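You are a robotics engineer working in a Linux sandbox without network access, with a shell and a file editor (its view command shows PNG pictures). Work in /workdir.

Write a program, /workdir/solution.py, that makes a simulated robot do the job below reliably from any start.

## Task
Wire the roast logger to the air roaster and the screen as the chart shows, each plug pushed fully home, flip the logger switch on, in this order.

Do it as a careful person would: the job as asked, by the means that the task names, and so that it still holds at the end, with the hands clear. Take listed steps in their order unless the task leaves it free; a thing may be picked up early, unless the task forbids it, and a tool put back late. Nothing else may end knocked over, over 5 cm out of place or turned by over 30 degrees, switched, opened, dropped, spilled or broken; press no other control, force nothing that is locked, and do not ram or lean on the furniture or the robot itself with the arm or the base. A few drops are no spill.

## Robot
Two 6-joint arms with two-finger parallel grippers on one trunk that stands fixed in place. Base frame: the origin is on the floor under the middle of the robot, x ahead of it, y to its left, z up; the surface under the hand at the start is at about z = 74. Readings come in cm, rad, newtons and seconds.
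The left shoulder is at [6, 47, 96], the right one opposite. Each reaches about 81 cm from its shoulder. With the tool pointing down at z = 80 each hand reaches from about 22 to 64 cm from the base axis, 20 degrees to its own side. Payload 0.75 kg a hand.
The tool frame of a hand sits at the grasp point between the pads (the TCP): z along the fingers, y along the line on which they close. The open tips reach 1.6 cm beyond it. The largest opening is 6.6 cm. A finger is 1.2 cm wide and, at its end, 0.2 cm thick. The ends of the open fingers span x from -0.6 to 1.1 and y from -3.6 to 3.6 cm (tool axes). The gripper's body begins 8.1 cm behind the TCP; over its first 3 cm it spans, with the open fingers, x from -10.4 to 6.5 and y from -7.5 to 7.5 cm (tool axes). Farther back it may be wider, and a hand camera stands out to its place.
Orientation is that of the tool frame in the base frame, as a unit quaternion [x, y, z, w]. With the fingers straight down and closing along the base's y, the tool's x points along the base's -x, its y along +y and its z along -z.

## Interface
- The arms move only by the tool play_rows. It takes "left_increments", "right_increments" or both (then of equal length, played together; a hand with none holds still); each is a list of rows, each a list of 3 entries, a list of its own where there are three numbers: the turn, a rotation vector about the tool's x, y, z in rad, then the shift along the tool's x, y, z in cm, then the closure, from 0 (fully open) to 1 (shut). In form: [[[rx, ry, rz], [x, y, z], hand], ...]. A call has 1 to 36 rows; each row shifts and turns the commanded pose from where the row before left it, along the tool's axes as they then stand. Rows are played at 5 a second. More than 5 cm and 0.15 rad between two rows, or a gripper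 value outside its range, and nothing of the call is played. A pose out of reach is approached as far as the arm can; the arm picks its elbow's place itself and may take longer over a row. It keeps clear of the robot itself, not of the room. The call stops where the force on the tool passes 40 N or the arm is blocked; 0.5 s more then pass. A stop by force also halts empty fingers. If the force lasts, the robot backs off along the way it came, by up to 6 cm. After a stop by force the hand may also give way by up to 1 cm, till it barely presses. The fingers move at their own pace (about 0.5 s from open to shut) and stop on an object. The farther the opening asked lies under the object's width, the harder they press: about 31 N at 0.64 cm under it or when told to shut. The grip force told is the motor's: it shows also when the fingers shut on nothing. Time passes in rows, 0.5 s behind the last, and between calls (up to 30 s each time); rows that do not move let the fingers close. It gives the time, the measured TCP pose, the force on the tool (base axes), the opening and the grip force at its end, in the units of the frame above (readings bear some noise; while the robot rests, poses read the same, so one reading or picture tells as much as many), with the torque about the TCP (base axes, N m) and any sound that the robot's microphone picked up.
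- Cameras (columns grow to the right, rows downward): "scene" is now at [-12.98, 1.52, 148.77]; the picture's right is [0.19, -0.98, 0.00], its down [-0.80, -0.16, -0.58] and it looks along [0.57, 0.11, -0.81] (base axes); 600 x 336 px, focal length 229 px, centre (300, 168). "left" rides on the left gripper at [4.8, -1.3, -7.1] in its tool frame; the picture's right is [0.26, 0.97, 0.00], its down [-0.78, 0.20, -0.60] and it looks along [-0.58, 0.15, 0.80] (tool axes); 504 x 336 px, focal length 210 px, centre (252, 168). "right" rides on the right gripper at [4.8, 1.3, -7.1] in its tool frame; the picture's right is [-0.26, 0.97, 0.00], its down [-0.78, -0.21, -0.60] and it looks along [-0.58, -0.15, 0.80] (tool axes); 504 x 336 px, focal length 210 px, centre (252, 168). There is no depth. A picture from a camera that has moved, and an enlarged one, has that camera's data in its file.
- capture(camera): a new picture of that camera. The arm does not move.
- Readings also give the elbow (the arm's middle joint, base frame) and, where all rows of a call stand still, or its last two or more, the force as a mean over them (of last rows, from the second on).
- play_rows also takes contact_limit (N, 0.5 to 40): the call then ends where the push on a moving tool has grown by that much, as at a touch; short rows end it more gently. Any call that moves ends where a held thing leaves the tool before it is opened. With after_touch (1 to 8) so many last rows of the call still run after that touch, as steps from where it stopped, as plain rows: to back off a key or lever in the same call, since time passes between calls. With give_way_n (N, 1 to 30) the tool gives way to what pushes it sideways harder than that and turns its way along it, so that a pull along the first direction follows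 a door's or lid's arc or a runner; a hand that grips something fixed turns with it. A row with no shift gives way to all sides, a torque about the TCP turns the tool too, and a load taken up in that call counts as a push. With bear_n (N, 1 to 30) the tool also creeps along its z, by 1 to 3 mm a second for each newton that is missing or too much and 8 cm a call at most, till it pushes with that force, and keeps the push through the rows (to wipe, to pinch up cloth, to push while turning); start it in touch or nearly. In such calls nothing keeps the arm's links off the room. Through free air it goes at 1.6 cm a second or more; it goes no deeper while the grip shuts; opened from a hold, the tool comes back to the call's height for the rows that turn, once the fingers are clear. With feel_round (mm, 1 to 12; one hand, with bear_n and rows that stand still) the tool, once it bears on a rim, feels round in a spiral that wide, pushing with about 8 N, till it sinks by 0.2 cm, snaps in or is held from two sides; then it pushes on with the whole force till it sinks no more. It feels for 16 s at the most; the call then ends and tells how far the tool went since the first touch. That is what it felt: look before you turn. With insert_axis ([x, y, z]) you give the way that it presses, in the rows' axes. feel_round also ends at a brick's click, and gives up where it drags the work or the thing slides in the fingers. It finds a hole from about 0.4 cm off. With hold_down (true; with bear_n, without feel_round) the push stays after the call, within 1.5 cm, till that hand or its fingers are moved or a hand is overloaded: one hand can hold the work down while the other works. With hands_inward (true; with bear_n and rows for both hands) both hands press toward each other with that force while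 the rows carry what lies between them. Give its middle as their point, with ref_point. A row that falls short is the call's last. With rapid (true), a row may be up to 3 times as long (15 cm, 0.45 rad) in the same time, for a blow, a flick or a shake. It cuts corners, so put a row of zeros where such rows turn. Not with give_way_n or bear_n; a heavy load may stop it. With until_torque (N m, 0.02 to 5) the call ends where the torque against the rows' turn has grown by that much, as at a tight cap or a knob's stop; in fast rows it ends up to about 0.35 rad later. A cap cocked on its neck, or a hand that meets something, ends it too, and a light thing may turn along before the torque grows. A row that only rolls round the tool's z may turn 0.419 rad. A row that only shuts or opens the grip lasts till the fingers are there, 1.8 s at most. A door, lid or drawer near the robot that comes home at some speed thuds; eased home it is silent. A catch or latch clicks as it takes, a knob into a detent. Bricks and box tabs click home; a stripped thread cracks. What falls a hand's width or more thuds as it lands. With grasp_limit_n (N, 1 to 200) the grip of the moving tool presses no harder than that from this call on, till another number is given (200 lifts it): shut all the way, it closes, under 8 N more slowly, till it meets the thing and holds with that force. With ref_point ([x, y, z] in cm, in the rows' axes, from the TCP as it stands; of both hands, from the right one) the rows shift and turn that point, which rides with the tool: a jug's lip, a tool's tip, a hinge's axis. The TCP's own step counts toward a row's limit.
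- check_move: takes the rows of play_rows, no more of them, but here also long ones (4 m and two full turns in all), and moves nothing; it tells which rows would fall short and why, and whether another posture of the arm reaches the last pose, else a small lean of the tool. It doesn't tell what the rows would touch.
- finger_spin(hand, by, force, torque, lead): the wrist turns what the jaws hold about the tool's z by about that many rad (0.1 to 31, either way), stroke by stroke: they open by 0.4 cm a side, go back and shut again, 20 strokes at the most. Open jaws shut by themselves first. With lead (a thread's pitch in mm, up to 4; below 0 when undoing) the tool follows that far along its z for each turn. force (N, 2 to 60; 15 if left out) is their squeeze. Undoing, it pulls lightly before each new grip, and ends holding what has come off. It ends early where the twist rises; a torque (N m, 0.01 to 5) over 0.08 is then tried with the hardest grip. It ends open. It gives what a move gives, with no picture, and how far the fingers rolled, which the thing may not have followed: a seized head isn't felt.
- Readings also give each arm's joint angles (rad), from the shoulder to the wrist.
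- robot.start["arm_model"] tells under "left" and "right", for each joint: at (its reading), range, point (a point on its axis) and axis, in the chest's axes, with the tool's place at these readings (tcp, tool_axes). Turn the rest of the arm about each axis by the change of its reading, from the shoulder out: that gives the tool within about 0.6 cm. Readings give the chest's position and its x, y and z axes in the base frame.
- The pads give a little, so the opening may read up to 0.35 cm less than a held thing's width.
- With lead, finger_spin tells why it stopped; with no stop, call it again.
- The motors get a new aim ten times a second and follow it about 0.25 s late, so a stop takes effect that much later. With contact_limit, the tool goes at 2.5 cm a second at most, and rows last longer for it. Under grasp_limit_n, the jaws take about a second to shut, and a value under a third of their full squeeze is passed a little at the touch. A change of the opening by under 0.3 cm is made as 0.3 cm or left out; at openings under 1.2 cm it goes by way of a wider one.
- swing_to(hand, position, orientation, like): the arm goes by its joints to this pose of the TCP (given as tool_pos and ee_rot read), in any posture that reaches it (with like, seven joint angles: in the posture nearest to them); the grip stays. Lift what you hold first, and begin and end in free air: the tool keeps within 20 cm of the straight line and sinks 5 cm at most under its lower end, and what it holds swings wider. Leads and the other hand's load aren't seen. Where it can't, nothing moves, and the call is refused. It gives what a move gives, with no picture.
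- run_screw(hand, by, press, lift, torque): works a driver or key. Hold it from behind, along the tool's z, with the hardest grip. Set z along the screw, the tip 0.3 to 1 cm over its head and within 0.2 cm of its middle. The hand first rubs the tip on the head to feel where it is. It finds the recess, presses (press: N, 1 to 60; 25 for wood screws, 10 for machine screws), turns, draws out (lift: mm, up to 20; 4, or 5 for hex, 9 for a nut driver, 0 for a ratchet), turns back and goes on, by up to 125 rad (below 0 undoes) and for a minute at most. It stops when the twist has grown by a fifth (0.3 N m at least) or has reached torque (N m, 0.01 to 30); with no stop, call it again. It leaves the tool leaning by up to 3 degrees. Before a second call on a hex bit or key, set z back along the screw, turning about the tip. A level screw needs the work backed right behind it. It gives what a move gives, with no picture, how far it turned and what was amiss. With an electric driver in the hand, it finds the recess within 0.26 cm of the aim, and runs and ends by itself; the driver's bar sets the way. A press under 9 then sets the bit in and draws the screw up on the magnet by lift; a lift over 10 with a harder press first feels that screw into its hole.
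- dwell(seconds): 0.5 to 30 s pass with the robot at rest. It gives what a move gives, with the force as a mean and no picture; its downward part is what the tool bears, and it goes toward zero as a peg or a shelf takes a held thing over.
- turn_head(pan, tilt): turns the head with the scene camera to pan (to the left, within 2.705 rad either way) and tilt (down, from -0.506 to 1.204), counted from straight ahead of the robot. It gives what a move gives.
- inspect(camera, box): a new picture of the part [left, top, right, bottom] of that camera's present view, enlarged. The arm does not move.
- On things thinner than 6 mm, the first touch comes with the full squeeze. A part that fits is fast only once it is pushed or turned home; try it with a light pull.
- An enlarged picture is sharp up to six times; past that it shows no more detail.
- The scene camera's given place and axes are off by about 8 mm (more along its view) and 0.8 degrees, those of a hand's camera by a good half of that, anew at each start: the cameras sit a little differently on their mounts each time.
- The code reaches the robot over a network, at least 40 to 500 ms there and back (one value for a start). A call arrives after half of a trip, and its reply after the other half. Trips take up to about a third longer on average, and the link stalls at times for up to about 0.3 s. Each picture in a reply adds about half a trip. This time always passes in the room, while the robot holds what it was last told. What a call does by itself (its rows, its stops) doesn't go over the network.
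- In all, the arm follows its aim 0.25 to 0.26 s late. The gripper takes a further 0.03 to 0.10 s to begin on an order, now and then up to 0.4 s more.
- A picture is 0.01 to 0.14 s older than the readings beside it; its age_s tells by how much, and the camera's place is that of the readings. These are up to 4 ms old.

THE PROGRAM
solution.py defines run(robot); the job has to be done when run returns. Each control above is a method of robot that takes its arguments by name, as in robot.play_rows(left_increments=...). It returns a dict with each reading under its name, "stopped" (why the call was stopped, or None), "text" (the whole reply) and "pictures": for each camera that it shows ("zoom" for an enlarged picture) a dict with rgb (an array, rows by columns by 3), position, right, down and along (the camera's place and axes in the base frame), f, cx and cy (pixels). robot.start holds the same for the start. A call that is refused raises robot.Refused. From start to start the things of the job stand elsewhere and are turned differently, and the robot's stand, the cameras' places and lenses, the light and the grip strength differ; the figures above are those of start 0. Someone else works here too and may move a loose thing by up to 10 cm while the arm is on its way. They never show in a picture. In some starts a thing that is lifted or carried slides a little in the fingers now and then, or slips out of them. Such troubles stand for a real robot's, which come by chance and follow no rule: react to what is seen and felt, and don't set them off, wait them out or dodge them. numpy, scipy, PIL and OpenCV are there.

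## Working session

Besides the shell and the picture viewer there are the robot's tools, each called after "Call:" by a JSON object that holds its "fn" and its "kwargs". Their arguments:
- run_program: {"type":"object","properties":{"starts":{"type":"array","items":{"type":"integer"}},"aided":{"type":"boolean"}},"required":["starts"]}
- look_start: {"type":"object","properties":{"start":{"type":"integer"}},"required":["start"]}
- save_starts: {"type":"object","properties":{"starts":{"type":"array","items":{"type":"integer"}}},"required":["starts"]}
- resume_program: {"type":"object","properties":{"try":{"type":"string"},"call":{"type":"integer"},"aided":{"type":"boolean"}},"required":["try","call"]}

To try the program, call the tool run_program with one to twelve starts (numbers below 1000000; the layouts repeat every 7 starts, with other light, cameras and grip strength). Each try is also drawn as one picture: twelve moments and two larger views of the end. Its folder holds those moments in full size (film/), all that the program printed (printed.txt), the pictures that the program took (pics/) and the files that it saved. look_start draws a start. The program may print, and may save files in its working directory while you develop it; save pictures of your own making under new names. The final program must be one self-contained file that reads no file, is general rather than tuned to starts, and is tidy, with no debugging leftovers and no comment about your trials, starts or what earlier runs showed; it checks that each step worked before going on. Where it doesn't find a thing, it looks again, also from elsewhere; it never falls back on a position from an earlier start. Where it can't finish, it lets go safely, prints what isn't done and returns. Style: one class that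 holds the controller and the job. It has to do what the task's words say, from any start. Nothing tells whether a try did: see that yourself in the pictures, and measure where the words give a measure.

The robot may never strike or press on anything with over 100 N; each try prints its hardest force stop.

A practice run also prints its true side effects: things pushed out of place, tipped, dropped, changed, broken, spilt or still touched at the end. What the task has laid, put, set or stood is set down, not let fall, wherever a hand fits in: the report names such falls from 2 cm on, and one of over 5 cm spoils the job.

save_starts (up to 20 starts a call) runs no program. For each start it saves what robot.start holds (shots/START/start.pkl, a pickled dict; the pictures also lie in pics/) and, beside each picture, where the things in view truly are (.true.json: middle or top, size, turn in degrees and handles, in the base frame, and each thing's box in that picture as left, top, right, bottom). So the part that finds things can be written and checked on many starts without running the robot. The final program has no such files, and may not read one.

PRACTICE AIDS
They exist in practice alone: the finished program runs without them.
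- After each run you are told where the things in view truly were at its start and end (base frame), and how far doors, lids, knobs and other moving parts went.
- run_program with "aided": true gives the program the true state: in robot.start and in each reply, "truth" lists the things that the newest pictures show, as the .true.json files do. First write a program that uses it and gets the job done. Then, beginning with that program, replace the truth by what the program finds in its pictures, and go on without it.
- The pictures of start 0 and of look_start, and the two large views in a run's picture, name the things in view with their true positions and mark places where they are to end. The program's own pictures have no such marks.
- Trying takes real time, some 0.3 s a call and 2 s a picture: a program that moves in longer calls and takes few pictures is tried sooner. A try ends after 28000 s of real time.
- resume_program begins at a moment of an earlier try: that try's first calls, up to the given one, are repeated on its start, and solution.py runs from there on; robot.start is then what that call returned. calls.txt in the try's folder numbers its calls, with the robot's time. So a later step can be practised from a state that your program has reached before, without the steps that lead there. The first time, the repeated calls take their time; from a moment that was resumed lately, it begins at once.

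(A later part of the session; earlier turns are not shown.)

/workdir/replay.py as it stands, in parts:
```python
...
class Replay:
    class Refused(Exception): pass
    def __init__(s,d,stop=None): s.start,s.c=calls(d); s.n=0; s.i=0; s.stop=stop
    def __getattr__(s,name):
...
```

```bash
cd /workdir && grep -E "push|gap|rel|open|truth" runs/013_start16/log.txt | cut -c1-170 | sed 's/stop=None//; s/text=$//'
```

```text
[64 109s] rel ok=True tip=[-4.325 -0.09   0.099] r=[-0.009  0.019  0.003] fix=[0.025 0.013 0.036]
[67 113s] rel ok=True tip=[-2.536 -0.167  0.067] r=[-0.004  0.004 -0.   ] fix=[0.026 0.016 0.03 ]
[70 118s] rel ok=True tip=[-1.64  -0.036 -0.084] r=[ 0.002 -0.002 -0.006] fix=[ 0.038 -0.006  0.058]
[73 121s] rel ok=True tip=[-0.768 -0.094 -0.033] r=[ 0.001 -0.006  0.003] fix=[ 0.03  -0.026  0.049]
[76 125s] rel ok=True tip=[-0.217  0.173  0.023] r=[ 0.003  0.008 -0.   ] fix=[ 0.035 -0.017  0.054]
[77 129s] push tool=[51.203 23.807 79.424] lag=[ 0.725  0.211 -0.116] F=[-13.    5.6   5.8] T=[-0.09 -0.14  0.07] w=2.38 
[78 131s] push 5 tool=[51.212 23.806 79.402] lag=[1.085 0.85  0.197] F=[-9.4  1.2  5.7] T=[0.17 0.04 0.1 ] w=2.38 
[78 131s] gap tip=[-1.454 -0.007  0.021] 
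[79 134s] push 8 tool=[51.508 23.76  79.505] lag=[1.532 0.697 1.012] F=[-10.9   1.9  -2.1] T=[0.07 0.28 0.09] w=2.38 
[79 134s] gap tip=[-1.149 -0.059  0.135] 
[80 136s] push 11 tool=[51.812 23.809 79.457] lag=[1.691 1.353 0.939] F=[-9.3  0.3 -1.7] T=[ 0.06  0.31 -0.06] w=2.38 
[80 136s] gap tip=[-0.832 -0.018  0.105] 
[81 138s] push 14 tool=[51.958 23.8   79.446] lag=[2.499 1.949 1.339] F=[-15.5  -0.2  -2.5] T=[ 0.06  0.41 -0.15] w=2.38 
[81 138s] gap tip=[-0.686 -0.029  0.093] 
[83 141s] push 17 tool=[52.038 23.819 79.447] lag=[2.66  1.66  1.367] F=[-20.4   2.5  -0.1] T=[0.09 0.3  0.04] w=2.38 
[83 141s] gap tip=[-0.604 -0.017  0.099] 
[84 143s] push 20 tool=[52.184 23.823 79.427] lag=[3.106 2.411 1.519] F=[-25.9   3.2   1.8] T=[-0.09  0.1  -0.13] w=2.38 
[84 143s] gap tip=[-0.453 -0.009  0.086] 
[85 145s] push 23 tool=[52.392 23.843 79.438] lag=[3.348 2.735 1.8  ] F=[-22.1  -0.4  -1.4] T=[ 0.11  0.46 -0.04] w=2.38 
[85 145s] gap tip=[-0.237 -0.004  0.108] 
[86 147s] push 26 tool=[52.59  23.84  79.427] lag=[3.855 2.833 2.233] F=[-32.3   3.5  -0.6] T=[-0.13 -0.05 -0.16] w=2.38 
[86 147s] gap tip=[-0.036 -0.005  0.101] text=|heard: snap
[87 149s] push 26 tool=[52.601 23.837 79.417] lag=[3.654 2.71  1.954] F=[-30.2   2.9   4.4] T=[-0.32  0.23 -0.12] w=2.38 
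[87 149s] gap tip=[-0.025 -0.008  0.091] 
[89 154s] push 0 tool=[52.533 23.841 79.48 ] lag=[-0.638 -1.466 -0.08 ] F=[ 0.6  6.1 -0.1] T=[-0.02 -0.07  0.15] w=2.38 
[89 154s] gap tip=[-0.09  -0.     0.158] 
[90 157s] push 0 tool=[52.562 23.852 79.439] lag=[ 0.505  1.627 -0.262] F=[-0.8 -4.9  2.9] T=[ 0.04 -0.09 -0.04] w=2.38 
[90 157s] gap tip=[-0.062  0.002  0.117] 
[91 159s] open tool=[52.431 23.756 79.418] lag=[ 0.635  1.727 -0.242] F=[ 0.8  0.3 -1.6] T=[ 0.01 -0.05  0.08] w=3.38 
[93 162s] truth t=[{'name': 'red plug', 'centre': [52.5, 24.0, 78.2], 'size': [2.5, 1.3, 5.9], 'yaw': -91.0, 'tilt': 90, 'foot_top_z': [77.5, 78.9]}, {'name': 'red plug',
[111 190s] rel ok=True tip=[-4.3    0.041 -0.052] r=[ 0.009 -0.002  0.004] fix=[ 0.013 -0.013  0.017]
[114 195s] rel ok=True tip=[-2.58   0.143  0.019] r=[ 0.009 -0.019  0.005] fix=[ 0.012 -0.019  0.014]
[117 199s] rel ok=True tip=[-1.557  0.086  0.067] r=[ 0.012 -0.001 -0.002] fix=[ 0.011 -0.     0.016]
[120 203s] rel ok=True tip=[-0.733 -0.065 -0.01 ] r=[0.002 0.007 0.001] fix=[ 0.005 -0.009 -0.013]
[123 206s] rel ok=True tip=[-0.401 -0.057 -0.077] r=[-0.006  0.008  0.004] fix=[ 0.013 -0.017 -0.003]
[124 211s] push tool=[ 51.367 -13.633  79.419] lag=[ 0.829 -0.204  0.03 ] F=[-13.1  -9.1   5.8] T=[ 0.02 -0.12 -0.06] w=1.48 
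[125 213s] push 5 tool=[ 51.538 -13.617  79.439] lag=[ 1.467 -1.163  0.472] F=[-11.9  -5.5   0.6] T=[ 0.04 -0.04  0.06] w=1.48 
[125 213s] gap tip=[-1.078  0.085  0.064] 
[126 215s] push 8 tool=[ 51.556 -13.616  79.438] lag=[ 2.024 -1.738  0.568] F=[-8.7 -1.   0.6] T=[-0.01  0.26 -0.06] w=1.48 
[126 215s] gap tip=[-1.057  0.084  0.067] 
[127 217s] push 11 tool=[ 51.874 -13.665  79.417] lag=[ 2.807 -2.029  1.299] F=[-15.3  -3.7   0. ] T=[-0.22  0.29 -0.04] w=1.48 
[127 217s] gap tip=[-0.732  0.045  0.054] 
[128 220s] push 14 tool=[ 51.981 -13.666  79.435] lag=[ 3.434 -2.741  1.422] F=[-17.4   0.1   3.8] T=[-0.3   0.36 -0.12] w=1.48 
[128 220s] gap tip=[-0.625  0.045  0.072] 
[130 223s] push 17 tool=[ 51.993 -13.657  79.446] lag=[ 3.742 -1.745  2.491] F=[-23.6  -8.   -2.4] T=[ 0.09  0.39 -0.1 ] w=1.48 
[130 223s] gap tip=[-0.615  0.055  0.08 ] 
[131 226s] push 20 tool=[ 52.021 -13.647  79.445] lag=[ 4.791 -4.113  1.843] F=[-23.3   0.3   3.3] T=[-0.31  0.53 -0.12] w=1.48 
[131 226s] gap tip=[-0.587  0.055  0.079] 
[132 228s] push 23 tool=[ 52.025 -13.626  79.435] lag=[ 5.061 -3.123  2.843] F=[-28.5  -7.   -0.5] T=[-0.34  0.48 -0.16] w=1.48 
[132 228s] gap tip=[-0.584  0.08   0.069] 
[133 231s] push 26 tool=[ 52.479 -13.705  79.532] lag=[ 5.787 -5.372  2.457] F=[-31.6  -4.7  -0.8] T=[0.21 0.28 0.25] w=1.48 
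[133 231s] gap tip=[-0.116  0.024  0.182] text=|heard: snap
[134 233s] push 26 tool=[ 52.49  -13.706  79.522] lag=[ 5.541 -4.955  2.253] F=[-33.4  -5.8   3.1] T=[0.25 0.25 0.11] w=1.48 
[134 233s] gap tip=[-0.105  0.024  0.172] 
[136 240s] push 0 tool=[ 52.435 -13.685  79.548] lag=[-1.697  2.076 -0.051] F=[ 6.9 -3.5 -1. ] T=[ 0.08 -0.12 -0.07] w=1.48 
[136 240s] gap tip=[-0.146  0.045  0.215] 
[137 243s] push 0 tool=[ 52.472 -13.696  79.535] lag=[ 1.154 -1.562  0.131] F=[-4.1  1.3  2.7] T=[-0.01 -0.06  0.02] w=1.48 
[137 243s] gap tip=[-0.117  0.035  0.192] 
[138 246s] open tool=[ 52.354 -13.717  79.516] lag=[ 1.274 -1.542  0.151] F=[-4.  -2.3  0. ] T=[ 0.08 -0.11 -0.02] w=2.48 
[140 249s] truth t=[{'name': 'blue plug', 'centre': [52.6, -13.5, 78.2], 'size': [1.6, 1.4, 5.3], 'yaw': -89.0, 'tilt': 90, 'foot_top_z': [77.5, 78.9]}, {'name': 'blue pl
[158 278s] rel ok=True tip=[-3.971 -0.214  0.049] r=[ 0.004 -0.004  0.009] fix=[-0.     0.003 -0.008]
[161 283s] rel ok=True tip=[-2.649 -0.069 -0.029] r=[-0.    -0.012 -0.01 ] fix=[-0.016 -0.035 -0.019]
[164 287s] rel ok=True tip=[-1.586  0.059 -0.009] r=[-0.003  0.008  0.001] fix=[ 0.022 -0.011  0.007]
[167 291s] rel ok=True tip=[-0.946 -0.079  0.053] r=[-0.001  0.01   0.005] fix=[-0.006 -0.03   0.007]
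[170 294s] rel ok=True tip=[-0.286  0.033  0.016] r=[-0.004  0.002  0.002] fix=[-0.013 -0.052  0.01 ]
[171 299s] push tool=[51.21   1.234 79.38 ] lag=[ 0.729  0.354 -0.149] F=[-16.5  17.    5.6] T=[-0.06 -0.15  0.25] w=2.38 
[172 301s] push 5 tool=[51.49   1.297 79.501] lag=[1.925 1.794 0.267] F=[-13.8   9.5  -0.4] T=[0.03 0.01 0.01] w=2.38 
[172 301s] gap tip=[-1.266 -0.048  0.201] 
[173 304s] push 8 tool=[51.749  1.323 79.462] lag=[2.186 2.136 0.308] F=[-5.3 -1.   0.5] T=[-0.01  0.25  0.09] w=2.38 
[173 304s] gap tip=[-1.002 -0.028  0.169] 
[174 306s] push 11 tool=[52.112  1.28  79.423] lag=[3.417 2.225 1.829] F=[-12.3   2.2  -0.2] T=[0.27 0.12 0.08] w=2.38 
[174 306s] gap tip=[-0.635 -0.083  0.136] 
[175 308s] push 14 tool=[52.202  1.271 79.406] lag=[4.324 2.268 2.748] F=[-23.6  12.7  -1.7] T=[ 0.19  0.08 -0.01] w=2.38 
[175 308s] gap tip=[-0.542 -0.094  0.123] 
[177 312s] push 17 tool=[52.587  1.275 79.386] lag=[5.154 4.015 2.213] F=[-17.    1.8   0. ] T=[ 0.12  0.43 -0.11] w=2.38 
[177 312s] gap tip=[-0.144 -0.101  0.118] text=|heard: snap
[178 314s] push 20 tool=[52.576  1.319 79.458] lag=[0. 0. 0.] F=[-4.4  6.   2.8] T=[ 0.03 -0.1   0.02] w=2.38 stop=stopped in row 5 (left hand): the force on the tool pas
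[178 314s] gap tip=[-0.158 -0.053  0.187] text=|stops so far: 1, the hardest at 40 N|stopped in row 5 (left hand): the force on the tool passed its limit at 40 N (the rea
[179 319s] push 23 tool=[52.593  1.359 79.464] lag=[0. 0. 0.] F=[-4.   5.5  1. ] T=[ 0.13  0.05 -0.02] w=2.38 stop=stopped in row 22 (left hand): the arm was blocked; the
[179 319s] gap tip=[-0.14  -0.047  0.197] text=|stops so far: 2, the hardest at 40 N|stopped in row 22 (left hand): the arm was blocked; the commanded pose is now the mea
[180 324s] push 26 tool=[52.604  1.387 79.453] lag=[0. 0. 0.] F=[-3.9  3.6  1.2] T=[0.15 0.06 0.09] w=2.38 stop=stopped in row 22 (left hand): the arm was blocked; the co
[180 324s] gap tip=[-0.127 -0.049  0.192] text=|stops so far: 3, the hardest at 40 N|stopped in row 22 (left hand): the arm was blocked; the commanded pose is now the mea
[181 330s] push 26 tool=[52.614  1.411 79.442] lag=[0. 0. 0.] F=[-2.9  2.3  0.7] T=[0.19 0.07 0.12] w=2.38 stop=stopped in row 22 (left hand): the arm was blocked; the co
[181 330s] gap tip=[-0.115 -0.055  0.185] text=|stops so far: 4, the hardest at 40 N|stopped in row 22 (left hand): the arm was blocked; the commanded pose is now the mea
[183 332s] push 0 tool=[52.615  1.418 79.443] lag=[-0.265  0.081 -0.26 ] F=[ 7.4 -8.9  1.3] T=[0.3  0.14 0.07] w=2.38 
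[183 332s] gap tip=[-0.112 -0.049  0.189] text=|stops so far: 4, the hardest at 40 N
[184 335s] push 0 tool=[52.6    1.412 79.472] lag=[-0.411 -1.215  0.889] F=[-10.6  15.9  -5.3] T=[0.21 0.04 0.03] w=2.38 
[184 335s] gap tip=[-0.132 -0.046  0.211] text=|stops so far: 4, the hardest at 40 N
[185 336s] open tool=[52.461  0.957 79.705] lag=[-0.281 -0.765  0.659] F=[-4.1  7.2 -1.3] T=[ 0.03  0.06 -0.07] w=3.42 
[187 340s] truth t=[{'name': 'red plug', 'centre': [52.5, 24.0, 78.2], 'size': [2.5, 1.3, 5.9], 'yaw': -91.0, 'tilt': 90, 'foot_top_z': [77.5, 78.9]}, {'name': 'red plug'
```

```bash
cd /workdir && ls -la . src runs && cat build.sh && cat src/a_head.py
```

```text
.:
total 42440
drwxr-xr-x  9 agent agent     4096 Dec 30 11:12 .
drwxr-xr-x 22 root  root      4096 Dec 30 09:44 ..
drwxr-xr-x  2 agent agent     4096 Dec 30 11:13 __pycache__
-rw-r--r--  1 agent agent     2882 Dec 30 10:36 base.py
-rwxr-xr-x  1 agent agent      156 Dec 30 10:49 build.sh
-rw-r--r--  1 agent agent     1407 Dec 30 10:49 dev.py
-rw-r--r--  1 agent agent 42723547 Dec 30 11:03 dims.pkl
-rw-r--r--  1 agent agent     3072 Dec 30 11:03 dims.py
-rw-r--r--  1 agent agent     1649 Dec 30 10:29 facestudy.py
-rw-r--r--  1 agent agent     4892 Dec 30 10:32 facestudy2.py
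-rw-r--r--  1 agent agent     3844 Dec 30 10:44 finger.py
-rw-r--r--  1 agent agent    55746 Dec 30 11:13 job.py
-rw-r--r--  1 agent agent     1442 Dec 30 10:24 kin.py
-rw-r--r--  1 agent agent      597 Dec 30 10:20 mont.py
drwxr-xr-x  2 agent agent     4096 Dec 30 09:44 pics
-rw-r--r--  1 agent agent      967 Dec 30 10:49 replay.py
drwxr-xr-x 21 agent agent     4096 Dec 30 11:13 runs
drwxr-xr-x 16 agent agent     4096 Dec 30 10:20 shots
-rw-r--r--  1 agent agent    62095 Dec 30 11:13 solution.py
drwxr-xr-x  2 agent agent     4096 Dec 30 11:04 src
drwxr-xr-x  3 agent agent     4096 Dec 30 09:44 start0
-rw-r--r--  1 agent agent   485874 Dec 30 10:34 study.pkl
-rw-r--r--  1 agent agent      649 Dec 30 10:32 study3.py
-rw-r--r--  1 agent agent     3286 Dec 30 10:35 study4.py
-rw-r--r--  1 agent agent     1506 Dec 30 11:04 t1.py
-rw-r--r--  1 agent agent      764 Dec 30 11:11 t2.py
-rw-r--r--  1 agent agent     1589 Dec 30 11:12 t3.py
drwxr-xr-x  2 agent agent     4096 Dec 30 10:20 v
-rw-r--r--  1 agent agent      711 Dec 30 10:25 vis.py
-rw-r--r--  1 agent agent     4942 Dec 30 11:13 x_ins.py
-rw-r--r--  1 agent agent     1499 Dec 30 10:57 x_plugs.py
-rw-r--r--  1 agent agent      234 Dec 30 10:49 x_survey.py

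runs:
total 84
drwxr-xr-x 21 agent agent 4096 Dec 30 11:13 .
drwxr-xr-x  9 agent agent 4096 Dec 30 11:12 ..
drwxr-xr-x  3 agent agent 4096 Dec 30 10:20 002_start1
drwxr-xr-x  4 agent agent 4096 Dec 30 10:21 003_start0
drwxr-xr-x  4 agent agent 4096 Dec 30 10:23 004_start0
drwxr-xr-x  4 agent agent 4096 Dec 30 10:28 005_start0
drwxr-xr-x  4 agent agent 4096 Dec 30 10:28 005_start16
drwxr-xr-x  4 agent agent 4096 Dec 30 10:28 005_start8
drwxr-xr-x  4 agent agent 4096 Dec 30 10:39 006_start0
drwxr-xr-x  4 agent agent 4096 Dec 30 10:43 007_start0
drwxr-xr-x  4 agent agent 4096 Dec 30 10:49 008_start0
drwxr-xr-x  4 agent agent 4096 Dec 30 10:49 008_start16
drwxr-xr-x  4 agent agent 4096 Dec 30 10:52 009_start0
drwxr-xr-x  4 agent agent 4096 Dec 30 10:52 009_start16
drwxr-xr-x  4 agent agent 4096 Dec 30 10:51 009_start17
drwxr-xr-x  4 agent agent 4096 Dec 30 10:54 010_start0
drwxr-xr-x  4 agent agent 4096 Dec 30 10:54 010_start16
drwxr-xr-x  4 agent agent 4096 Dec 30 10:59 011_start0
drwxr-xr-x  4 agent agent 4096 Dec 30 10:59 011_start16
drwxr-xr-x  4 agent agent 4096 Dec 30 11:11 012_start16
drwxr-xr-x  4 agent agent 4096 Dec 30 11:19 013_start16

src:
total 72
drwxr-xr-x 2 agent agent  4096 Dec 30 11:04 .
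drwxr-xr-x 9 agent agent  4096 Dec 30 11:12 ..
-rw-r--r-- 1 agent agent 14556 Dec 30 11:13 a_head.py
-rw-r--r-- 1 agent agent 10696 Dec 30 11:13 b_arm.py
-rw-r--r-- 1 agent agent 24136 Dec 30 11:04 c_survey.py
-rw-r--r-- 1 agent agent  6307 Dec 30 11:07 d_plugs.py
-rw-r--r-- 1 agent agent    51 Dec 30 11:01 y_note.py
#!/bin/bash
# usage: build.sh experiment.py
cd /workdir; cat src/[a-y]_*.py > job.py; cat job.py dev.py $1 > solution.py; python3 -m py_compile solution.py
"""Wire the roast logger to the roaster and the screen as the chart shows, then switch it on.

Lengths are in cm and angles in rad. A pose is a 4x4 matrix. The frames of a device's front and of
a plug both have x along the way the plug goes in, y to the left and z up.
"""
from itertools import product
from types import SimpleNamespace as Record

import cv2
import numpy as np
from scipy import ndimage
from scipy.optimize import linear_sum_assignment
from scipy.spatial.transform import Rotation
from scipy.stats import theilslopes

HANDS = ("left", "right")
SIDE = {"left": 1.0, "right": -1.0}
JOINTS = [0, 1, 3, 4, 5, 6]
STIFFNESS = np.array([50.0, 265.0, 227.0, 90.0, 120.0, 30.0])  # N m per rad, from the shoulder out
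TABLE_Z = 74.0
FULL_OPENING = 6.6
LEAN = np.radians(24)

# The equipment: sockets stand in a row, each under its label.
SOCKET_HEIGHT = 4.0
SOCKET_PITCH = 5.0
LABEL_RISE = 2.2
HOLES = {"pair": [(0.56, 0.27), (-0.56, 0.31)], "jack": [(0.0, 0.25)], "net": [(0.0, None)]}
LEADS = {"green": "pair", "yellow": "pair", "red": "pair", "black": "jack", "blue": "net"}
# A plug's frame lies in the middle of its body's front. Behind the body comes a black sleeve.
PLUGS = {"pair": Record(body=(3.13, 2.46, 1.28), nose=(1.5, 1.55, 0.45), gloss=[0.05]),
         "jack": Record(body=(2.92, 1.36, 1.36), nose=(1.4, 0.35, 0.35), gloss=[0.28, 0.05]),
         "net": Record(body=(2.74, 1.58, 1.38), nose=(1.25, 1.2, 0.85), gloss=[0.05])}
ROUNDING = 0.2
SLEEVE = Record(length=1.25, wide=0.407, narrow=0.26)
HUES = {"red": 3, "yellow": 27, "green": 60, "blue": 108}
FRONT_SCALE = 40  # pixels per cm in straightened pictures of a front


class Trouble(Exception):
    """A step did not work."""


# ---------------------------------------------------------------------------------- geometry

def pose(position=(0, 0, 0), turn=(0, 0, 0)):
    """Pose from a position and a rotation vector."""
    matrix = np.eye(4)
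    matrix[:3, :3] = cv2.Rodrigues(np.array(turn, float))[0]
    matrix[:3, 3] = position
    return matrix


def level(position, yaw=0.0):
    return pose(position, (0, 0, yaw))


def inverse(matrix):
    return np.linalg.inv(matrix)


def place(matrix, points):
    return np.asarray(points, float) @ matrix[:3, :3].T + matrix[:3, 3]


def turn_of(matrix):
    return Rotation.from_matrix(matrix[:3, :3]).as_rotvec()


def yaw_of(matrix):
    return np.arctan2(matrix[1, 0], matrix[0, 0])


def wrap(angle):
    return (angle + np.pi) % (2 * np.pi) - np.pi


def shifted(matrix, shift):
    return pose(shift) @ matrix


def pointing(position, yaw=0.0, lean=0.0):
    """Tool pose with the fingers down, leaning forward by lean in the direction yaw."""
    return level(position, yaw) @ pose(turn=(0, np.pi - lean, 0))


def fuse(mean, cov, residual, active=None, rounds=4):
    """Robust iterated Kalman update; residual(x) is in units of its own standard deviation."""
    x = mean.copy()
    for k in range(rounds):
        r = residual(x)
        slope = np.zeros((len(r), len(x)))
        for i in range(len(x)) if active is None else active:
            probe = x.copy()
            probe[i] += 1e-5
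            slope[:, i] = (residual(probe) - r) / 1e-5
        spread = 1 + (r / 2) ** 2 if k else np.ones(len(r))
        gain = np.linalg.solve(slope @ cov @ slope.T + np.diag(spread), slope @ cov).T
        x = mean + gain @ (slope @ (x - mean) - r)
    after = cov - gain @ slope @ cov
    return x, (after + after.T) / 2


# ---------------------------------------------------------------------------------- pictures

def project(view, points, camera=None):
    """Pixel coordinates of points; pixel centres lie at whole numbers."""
    camera = view.camera if camera is None else camera
    local = (np.asarray(points, float) - camera[:3, 3]) @ camera[:3, :3]
    return local[..., :2] / np.maximum(local[..., 2:], 0.3) * view.f + view.centre


def on_plane(view, pixel, plane):
    """Where a pixel's ray meets the z = 0 plane of a pose."""
    camera = inverse(plane) @ view.camera
    ray = camera[:3, :3] @ np.append((np.asarray(pixel) - view.centre) / view.f, 1)
    return place(plane, camera[:3, 3] - ray * camera[2, 3] / ray[2])


def straighten(view, image, corner, across, down, size, scale, border=cv2.BORDER_REPLICATE):
    """Resample a picture on a plane: size in cm from the corner, scale in pixels per cm."""
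    across, down = np.asarray(across) / scale, np.asarray(down) / scale
    first = np.asarray(corner) + (across + down) / 2 - view.camera[:3, 3]
    lens = np.array([[view.f, 0, view.centre[0]], [0, view.f, view.centre[1]], [0, 0, 1]])
    warp = lens @ view.camera[:3, :3].T @ np.column_stack([across, down, first])
    shape = int(round(size[0] * scale)), int(round(size[1] * scale))
    return cv2.warpPerspective(image, warp, shape, borderMode=border,
                               flags=cv2.INTER_LINEAR | cv2.WARP_INVERSE_MAP)


def front_picture(view, image, front, left, top, size, scale=FRONT_SCALE):
    """A device's front as seen square on, from the corner (left, top) of its own frame."""
    return straighten(view, image, place(front, (0, left, top)), -front[:3, 1], -front[:3, 2], size, scale)


def blur(image, sigma):
    return cv2.GaussianBlur(image.astype(np.float32), (0, 0), sigma)


def disc(diameter):
    size = int(diameter) // 2 * 2 + 1
    return cv2.getStructuringElement(cv2.MORPH_ELLIPSE, (size, size))


def opened(mask, diameter):
    return cv2.morphologyEx(mask.astype(np.uint8), cv2.MORPH_OPEN, disc(diameter))


def blobs(mask, least=1):
    """Connected parts of a mask, the largest first."""
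    count, labels, stats, centres = cv2.connectedComponentsWithStats(mask.astype(np.uint8))
    found = [Record(mask=labels == i, box=stats[i, :4], area=stats[i, 4], centre=centres[i])
             for i in range(1, count) if stats[i, 4] >= least]
    return sorted(found, key=lambda blob: -blob.area)


def peak(scores):
    """Column, row and height of the highest score, to a fraction of a pixel."""
    row, column = np.unravel_index(scores.argmax(), scores.shape)
    if not (0 < column < scores.shape[1] - 1 and 0 < row < scores.shape[0] - 1):
        return column, row, -1.0
    (a, b, c), (d, _, e) = scores[row, column - 1:column + 2], scores[row - 1:row + 2, column]
    return column + (a - c) / (2 * (a - 2 * b + c) - 1e-9), row + (d - e) / (2 * (d - 2 * b + e) - 1e-9), b


def similarity(image, template):
    return cv2.matchTemplate(image.astype(np.float32), template.astype(np.float32), cv2.TM_CCOEFF_NORMED)


def whiteness(rgb):
    return rgb.min(axis=2).astype(np.float32)


def hsv(rgb):
    hue, saturation, value = np.moveaxis(cv2.cvtColor(rgb, cv2.COLOR_RGB2HSV).astype(np.float32), 2, 0)
    return hue, saturation / 255, value


def has_colour(rgb, colour):
    """Mask of the pixels that show a lead's colour."""
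    hue, saturation, value = hsv(rgb)
    if colour == "black":
        wood = np.percentile(value, 70)
        return (value < 0.33 * wood) | ((value < 0.7 * wood) & (saturation < 0.4))
    off = np.abs((hue - HUES[colour] + 90) % 180 - 90)
    width, least = {"red": (6, 0.5), "yellow": (5, 0.5), "green": (20, 0.3), "blue": (14, 0.35)}[colour]
    return (off <= width) & (saturation > least) & (value > 70)


def socket_template(holes, dark, size, scale):
    """Drawing of some holes, given as (offset to the left, radius); on a dark front they have a rim."""
    width, height = int(size[0] * scale), int(size[1] * scale)
    across, down = np.meshgrid((np.arange(4 * width) - 2 * width + 0.5) / (4 * scale),
                               (np.arange(4 * height) - 2 * height + 0.5) / (4 * scale))
    outside = np.min([np.hypot(across + left, down) - radius if radius else
                      np.maximum(np.abs(across) - 0.64, np.abs(down) - 0.475) for left, radius in holes], axis=0)
    drawing = np.select([outside < 0, outside < 0.06], [0.0, 1.0], 0.15 if dark else 1.0)
    return cv2.resize(drawing.astype(np.float32), (width, height), interpolation=cv2.INTER_AREA)


def word_shape(ink):
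    """A word cut out and scaled to a common size, with its ratio of width to height."""
    mask = ink > 0.5 * np.percentile(ink, 99.5)
    rows, columns = np.nonzero(mask.any(axis=1))[0], np.nonzero(mask.any(axis=0))[0]
    cut = ink[rows[0]:rows[-1] + 1, columns[0]:columns[-1] + 1]
    picture = blur(cv2.resize(cut, (96, 24), interpolation=cv2.INTER_AREA), 1.0)
    return Record(picture=picture, ratio=cut.shape[1] / cut.shape[0])


def word_likeness(a, b):
    return float(similarity(a.picture, b.picture)[0, 0]) - 0.5 * abs(np.log(a.ratio / b.ratio))


def find_edges(image, points, normals, reach, least):
    """For each point, the step up in the image along its normal: the pixel, and whether there is one."""
    steps = np.arange(-reach - 2, reach + 2.01, 0.25)
    path = points[:, None] + steps[None, :, None] * normals[:, None]
    profile = ndimage.map_coordinates(image, [path[..., 1], path[..., 0]], order=1, mode="nearest")
    rise = 4 * ndimage.gaussian_filter1d(profile, 4, axis=1, order=1, mode="nearest")
    best = (rise * np.exp(-0.5 * (steps / reach) ** 2)).argmax(axis=1)
    inside = ((points > 2) & (points < np.array(image.shape[::-1]) - 3)).all(axis=1)
    return points + steps[best, None] * normals, inside & (rise[np.arange(len(best)), best] > least)


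def centre_edges(rgb, points, normals):
    """Move points that lie near edges to where the colour is half way from one side's to the other's."""
    steps = np.arange(-2.5, 2.51, 0.25)
    for _ in range(2):
        path = (points[:, None] + steps[None, :, None] * normals[:, None]).astype(np.float32)
        profile = cv2.remap(rgb.astype(np.float32), path[..., 0], path[..., 1], cv2.INTER_LINEAR)
        change = profile[:, -4:].mean(axis=1) - profile[:, :4].mean(axis=1)
        rise = np.clip(np.einsum("nkc,nc->nk", np.gradient(profile, axis=1), change), 0, None) ** 2 + 1e-6
        points = points + np.clip(rise @ steps / rise.sum(axis=1), -1, 1)[:, None] * normals
    return points


def finger_outline(side, opening):
    """Corners of a finger's outline in the tool frame: front edge, tip, rear edge."""
    corners = np.array([[-1.171, 0.222, -1.4], [-0.235, 0, 1.6], [0.748, 0, 1.6],
                        [0.748, 0.154, 1.6], [1.174, 0.954, -0.4]])
    return (corners + (0, opening / 2, 0)) * (1, side, 1)


def finger_hull(side, opening):
    """Points in the tool frame that span a finger."""
    corners = [(x, y, 1.6) for x in (-0.235, 0.748) for y in (0, 0.154)]
    corners += [(x, y, -5.4) for x in (-2.42, 2.24) for y in (0.5, 3.0)]
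    return (np.array(corners) + (0, opening / 2, 0)) * (1, side, 1)


def paint_hull(mask, pixels, value=1):
    corners = cv2.convexHull(np.clip(pixels, -3000, 3000).astype(np.float32))
    cv2.fillConvexPoly(mask, np.round(corners * 16).astype(np.int32), value, shift=4)



def covers(corners, pixels):
    """Which pixels lie within the hull of some corners."""
    hull = cv2.convexHull(corners.astype(np.float32))
    return np.array([cv2.pointPolygonTest(hull, (float(u), float(v)), False) >= 0 for u, v in pixels])


def tint(rgb, colour):
    """A picture in which a plug of this colour is higher than the wood, by about 0.4."""
    red, green, blue = np.moveaxis(blur(rgb, 0.6), 2, 0)
    if colour == "black":
        return -0.5 * np.log(red + 10)
    more, less, whole = {"green": (green, red, green + red), "blue": (blue, red, blue + red),
                         "red": (red, green, green + red), "yellow": (green, blue, red)}[colour]
    return (more - less) / (whole + 20)


def box_corners(first, size):
    """Corners of a box that lies round the x axis, from first on."""
    return np.array(list(product((0, 1), (-0.5, 0.5), (-0.5, 0.5)))) * size + (first, 0, 0)


def cone_points(first, last, first_radius, last_radius):
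    turns = np.linspace(0, 2 * np.pi, 12, endpoint=False)
    return np.array([(x, radius * np.cos(turn), radius * np.sin(turn))
                     for x, radius in ((first, first_radius), (last, last_radius)) for turn in turns])


def plug_parts(shape):
    """Points that span a plug's body, its sleeve and the beginning of its cord."""
    rear = -shape.body[0]
    return (box_corners(rear, shape.body), cone_points(rear, rear - SLEEVE.length, SLEEVE.wide, SLEEVE.narrow),
            cone_points(rear, rear - 4, SLEEVE.wide + 0.08, 0.5))


def grazing(eye, point, along, radius, gloss):
    """The two normals at which a round edge ends in the sight of an eye; a glossy one ends earlier,
    where it begins to mirror what lies behind it."""
    sight = (eye - point) - along * ((eye - point) @ along)
    distance = np.linalg.norm(sight)
    facing = min(1.0, (radius + gloss * np.linalg.norm(eye - point)) / distance)
    return [(facing * sight + side * np.sqrt(1 - facing ** 2) * np.cross(along, sight)) / distance for side in (-1, 1)]


def plug_outline(shape, eye, gloss):
    """Points on the outline of a plug as seen from an eye, each with its edge's direction, its normal
    and whether it lies on the sleeve."""
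    samples = []
    middle, inner = np.array([-shape.body[0] / 2, 0, 0]), np.array(shape.body) / 2 - ROUNDING
    for signs in product((-1, 0, 1), repeat=3):
        if signs.count(0) == 1:
            along, centre = np.eye(3)[signs.index(0)], middle + inner * signs
            for normal in grazing(eye, centre, along, ROUNDING, gloss):
                if (normal * signs >= 0).all():
                    half = inner @ along
                    samples += [(centre + t * along + ROUNDING * normal, along, normal, (0, 0, 0))
                                for t in np.linspace(-half, half, int(12 * half))]
    for t in np.linspace(0.15, 0.85, 5):
        along, centre = np.eye(3)[0], np.array([-shape.body[0] - t * SLEEVE.length, 0, 0])
        radius = SLEEVE.wide + t * (SLEEVE.narrow - SLEEVE.wide)
        samples += [(centre + radius * normal, along, normal, (1, 1, 1)) for normal in grazing(eye, centre, along, radius, 0)]
    points, along, normals, sleeve = np.array(samples).transpose(1, 0, 2)
    return points, along, normals, sleeve[:, 0] > 0


def middle_of(plug):
    return place(plug.pose, (-PLUGS[LEADS[plug.colour]].body[0] / 2, 0, 0))


def distinct(plugs):
    """The best of each group of sightings of one plug, in the order of their scores."""
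    kept = []
    for plug in sorted(plugs, key=lambda plug: -plug.score):
        if all(np.linalg.norm(middle_of(plug) - middle_of(other)) > 1.3 for other in kept):
            kept.append(plug)
    return kept
```

```bash
cd /workdir && cat src/b_arm.py
```

```text
class Wiring:
    """The controller and the job."""

    def __init__(self, robot):
        self.robot = robot
        self.now = robot.start
        self.model = {hand: self.arm_model(hand) for hand in HANDS}
        self.lens = {name: (picture["f"], picture["rgb"].shape[1::-1])
                     for name, picture in robot.start["pictures"].items()}
        self.mount = {hand: inverse(self.read_pose(hand)) @ self.camera_of(robot.start["pictures"][hand])
                      for hand in HANDS}
        self.aim = {hand: self.read_pose(hand) for hand in HANDS}
        self.closure = {hand: 0.0 for hand in HANDS}
        self.parked = set()
        self.scene_camera = None
        self.scene_error = np.eye(4)
        self.fronts = []
        self.sockets = []

        # What is learnt from the pictures: for each arm the errors of its joints and of its camera's
        # mount, then the table's height, then for each front its x, y, yaw and its labels' offset.
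        arm = [0.02, 0.02, 0.02, 0.05, 0.045, 0.05, 0.35, 0.35, 0.65, 0.007, 0.007, 0.007]
        self.belief = np.r_[np.zeros(24), TABLE_Z]
        self.doubt = np.diag(np.r_[arm, arm, 0.3] ** 2)

    # ------------------------------------------------------------------------------ kinematics

    def arm_model(self, hand):
        given = self.now["arm_model"][hand]
        chest = np.array(self.now["chest position"])
        axes = np.array(given["axis"])[JOINTS]
        tool = pose(given["tcp"] + chest, Rotation.from_matrix(np.transpose(given["tool_axes"])).as_rotvec())
        return Record(at=np.array(given["at"])[JOINTS], limits=np.array(given["range"])[JOINTS], tool=tool,
                      axes=axes / np.linalg.norm(axes, axis=1)[:, None],
                      points=np.array(given["point"])[JOINTS] + chest)

    def forward(self, hand, joints):
        """The tool's pose at these joint angles, and its Jacobian."""
        model = self.model[hand]
        chain, axes, points = np.eye(4), [], []
        for axis, point, angle in zip(model.axes, model.points, joints - model.at):
            axes.append(chain[:3, :3] @ axis)
            points.append(place(chain, point))
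            link = pose(turn=axis * angle)
            link[:3, 3] = point - link[:3, :3] @ point
            chain = chain @ link
        tool = chain @ model.tool
        return tool, np.vstack([np.cross(axes, tool[:3, 3] - points).T, np.transpose(axes)])

    def solve(self, hand, goal):
        """Joint angles that put the tool at a pose with the elbow up, or None."""
        reach = goal[:2, 3] - self.model[hand].points[0, :2]
        bearing = -SIDE[hand] * np.arctan2(reach[1], reach[0])
        spin = wrap(bearing + SIDE[hand] * np.arctan2(-goal[0, 1], goal[1, 1]))
        joints = np.array([bearing, 0.5, 1.6, 0.0, 0.9, spin])
        weight = np.array([1, 1, 1, 20, 20, 20])
        for _ in range(40):
            tool, jacobian = self.forward(hand, joints)
            miss = weight * np.r_[goal[:3, 3] - tool[:3, 3], turn_of(goal @ inverse(tool))]
            if np.linalg.norm(miss) < 0.003:
                return joints
            slope = weight[:, None] * jacobian
            step = np.linalg.solve(slope.T @ slope + 0.05 * np.eye(6), slope.T @ miss)
            joints = joints + step / max(1, np.abs(step).max() / 0.35)
        return None

    def ease(self, hand, goal):
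        """How far the arm stays from its limits and from a straight elbow or wrist; below 0 is too near."""
        joints = self.solve(hand, goal)
        if joints is None:
            return -1.0
        joints = joints - self.errors(hand)[:6]
        limits = self.model[hand].limits
        room = np.minimum(joints - limits[:, 0], limits[:, 1] - joints).min()
        return min(room - 0.03, joints[2] - 0.42, joints[4] - 0.2)

    def errors(self, hand, belief=None):
        first = 12 * HANDS.index(hand)
        return (self.belief if belief is None else belief)[first:first + 12]

    def bend(self, hand, joints, offsets):
        """What takes the tool's pose as read to its true pose."""
        return self.forward(hand, joints + offsets)[0] @ inverse(self.forward(hand, joints)[0])

    def joints(self, hand):
        return np.array(self.now[hand + "_joint angles"])[JOINTS]

    def read_pose(self, hand):
        return pose(self.now[hand + "_tool_pos"], Rotation.from_quat(self.now[hand + "_ee_rot"]).as_rotvec())

    def tool(self, hand):
        return self.bend(hand, self.joints(hand), self.errors(hand)[:6]) @ self.read_pose(hand)

    def as_read(self, hand, goal):
        """What the readings show when the tool is truly at this pose."""
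        joints = self.solve(hand, goal)
        if joints is None:
            raise Trouble(f"the {hand} hand cannot reach {goal[:3, 3].round(1)}")
        return self.bend(hand, joints, -self.errors(hand)[:6]) @ goal

    @property
    def table(self):
        return self.belief[24]

    # ------------------------------------------------------------------------------ motion

    def rows_to(self, hand, start, goal, stride):
        turn = turn_of(inverse(start) @ goal)
        shift = goal[:3, 3] - start[:3, 3]
        count = int(max(1, np.ceil(np.linalg.norm(shift) / stride), np.ceil(np.linalg.norm(turn) / 0.12)))
        rows = []
        for k in range(count):
            axes = (start @ pose(turn=turn * k / count))[:3, :3]
            rows.append([(turn / count).tolist(), (axes.T @ shift / count).tolist(), self.closure[hand]])
        return rows

    def command(self, hand, aims, stride=3.5, **options):
        """Play straight lines through poses given as the readings count them; tell if all were played."""
        rows, start = [], self.aim[hand]
        for aim in aims:
            rows += self.rows_to(hand, start, aim, stride)
            start = aim
        rows += [[[0, 0, 0], [0, 0, 0], self.closure[hand]]] * 3
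        self.parked.discard(hand)
        for first in range(0, len(rows), 36):
            self.now = self.robot.play_rows(**{hand + "_increments": rows[first:first + 36]}, **options)
            if self.now["stopped"]:
                self.aim[hand] = self.read_pose(hand)
                return False
        self.aim[hand] = start
        return True

    def travel(self, hand, *goals, stride=3.5):
        """Move through free air by way of true poses."""
        if not self.command(hand, [self.as_read(hand, goal) for goal in goals], stride):
            raise Trouble(f"the {hand} hand was stopped: {self.now['stopped']}")

    def nudge(self, hand, change, stride=1.0, **options):
        """Move the tool from where it is by a change of pose given in the base frame."""
        here = self.tool(hand)
        start, goal = self.as_read(hand, here), self.as_read(hand, change @ here)
        aim = pose(turn=turn_of(goal @ inverse(start))) @ self.aim[hand]
        aim[:3, 3] = self.aim[hand][:3, 3] + goal[:3, 3] - start[:3, 3]
        return self.command(hand, [aim], stride, **options)

    def load(self, hand):
        """Force and torque that the tool exerts, as read: the joints' friction is in them."""
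        return -np.r_[self.now[hand + "_force"], self.now[hand + "_torque"]]

    def bear(self, hand, load):
        """Shift the command so that the soft joints give this load; the tool must be held by something."""
        jacobian = self.forward(hand, self.joints(hand))[1] / np.c_[[100, 100, 100, 1, 1, 1]]
        joints = self.solve(hand, self.aim[hand])
        if joints is None:
            return False
        change = jacobian.T @ (load - self.load(hand)) / STIFFNESS
        return self.command(hand, [self.forward(hand, joints + change)[0]], 0.5)

    def set_opening(self, hand, opening):
        self.closure[hand] = float(np.clip(1 - opening / FULL_OPENING, 0, 1))
        still = [[0, 0, 0], [0, 0, 0], self.closure[hand]]
        self.now = self.robot.play_rows(**{hand + "_increments": [still] * 3})
        return self.now[hand + "_width"]

    def park(self, hand):
        """Take a hand up and out to its own side, clear of the work and of the head's view."""
        if hand in self.parked:
            return
        here = self.tool(hand)[:3, 3]
        way = []
        if here[2] < self.table + 18:
            way.append(pointing((min(here[0], 38), here[1], self.table + 20), 0, 0.15))
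        self.travel(hand, *way, pointing((28, 44 * SIDE[hand], self.table + 30)), stride=4.5)
        self.parked.add(hand)

    # ------------------------------------------------------------------------------ cameras

    @staticmethod
    def camera_of(picture):
        axes = np.column_stack([picture["right"], picture["down"], picture["along"]])
        return pose(picture["position"], Rotation.from_matrix(axes).as_rotvec())

    def true_camera(self, view, belief=None, play=0.0):
        """A hand camera's true pose, under a belief and with some play in the joints."""
        errors = self.errors(view.name, belief)
        bend = self.bend(view.name, view.joints, errors[:6] + play)
        return bend @ view.given @ pose(errors[6:9], errors[9:])

    def camera_in_tool(self, hand, belief=None):
        errors = self.errors(hand, belief)
        return self.mount[hand] @ pose(errors[6:9], errors[9:])

    def look(self, name, target=None, zoom=1.0):
        """Take a picture, enlarged about a point of the room if one is given."""
        if target is None:
            picture = self.robot.capture(camera=name)["pictures"][name]
        else:
            f, size = self.lens[name]
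            camera = self.scene_camera if name == "scene" else self.tool(name) @ self.camera_in_tool(name)
            half = np.round(np.array(size) / (2 * zoom))
            middle = project(Record(camera=camera, f=f, centre=np.array(size) / 2), target)
            middle = np.clip(np.round(middle), half, size - half)
            box = [int(v) for v in np.r_[middle - half, middle + half]]
            picture = self.robot.inspect(camera=name, box=box)["pictures"]["zoom"]
        view = Record(name=name, rgb=np.ascontiguousarray(picture["rgb"], np.uint8), f=picture["f"],
                      centre=np.array([picture["cx"], picture["cy"]]) - 0.5, given=self.camera_of(picture))
        view.hidden = np.zeros(view.rgb.shape[:2], np.uint8)
        if name == "scene":
            view.camera = self.scene_camera = self.scene_error @ view.given
        else:
            view.joints, view.opening = self.joints(name), self.now[name + "_width"]
            view.camera = self.true_camera(view)
            for side in (-1, 1):
                paint_hull(view.hidden, project(view, finger_hull(side, view.opening), self.camera_in_tool(name)))
        return view
```

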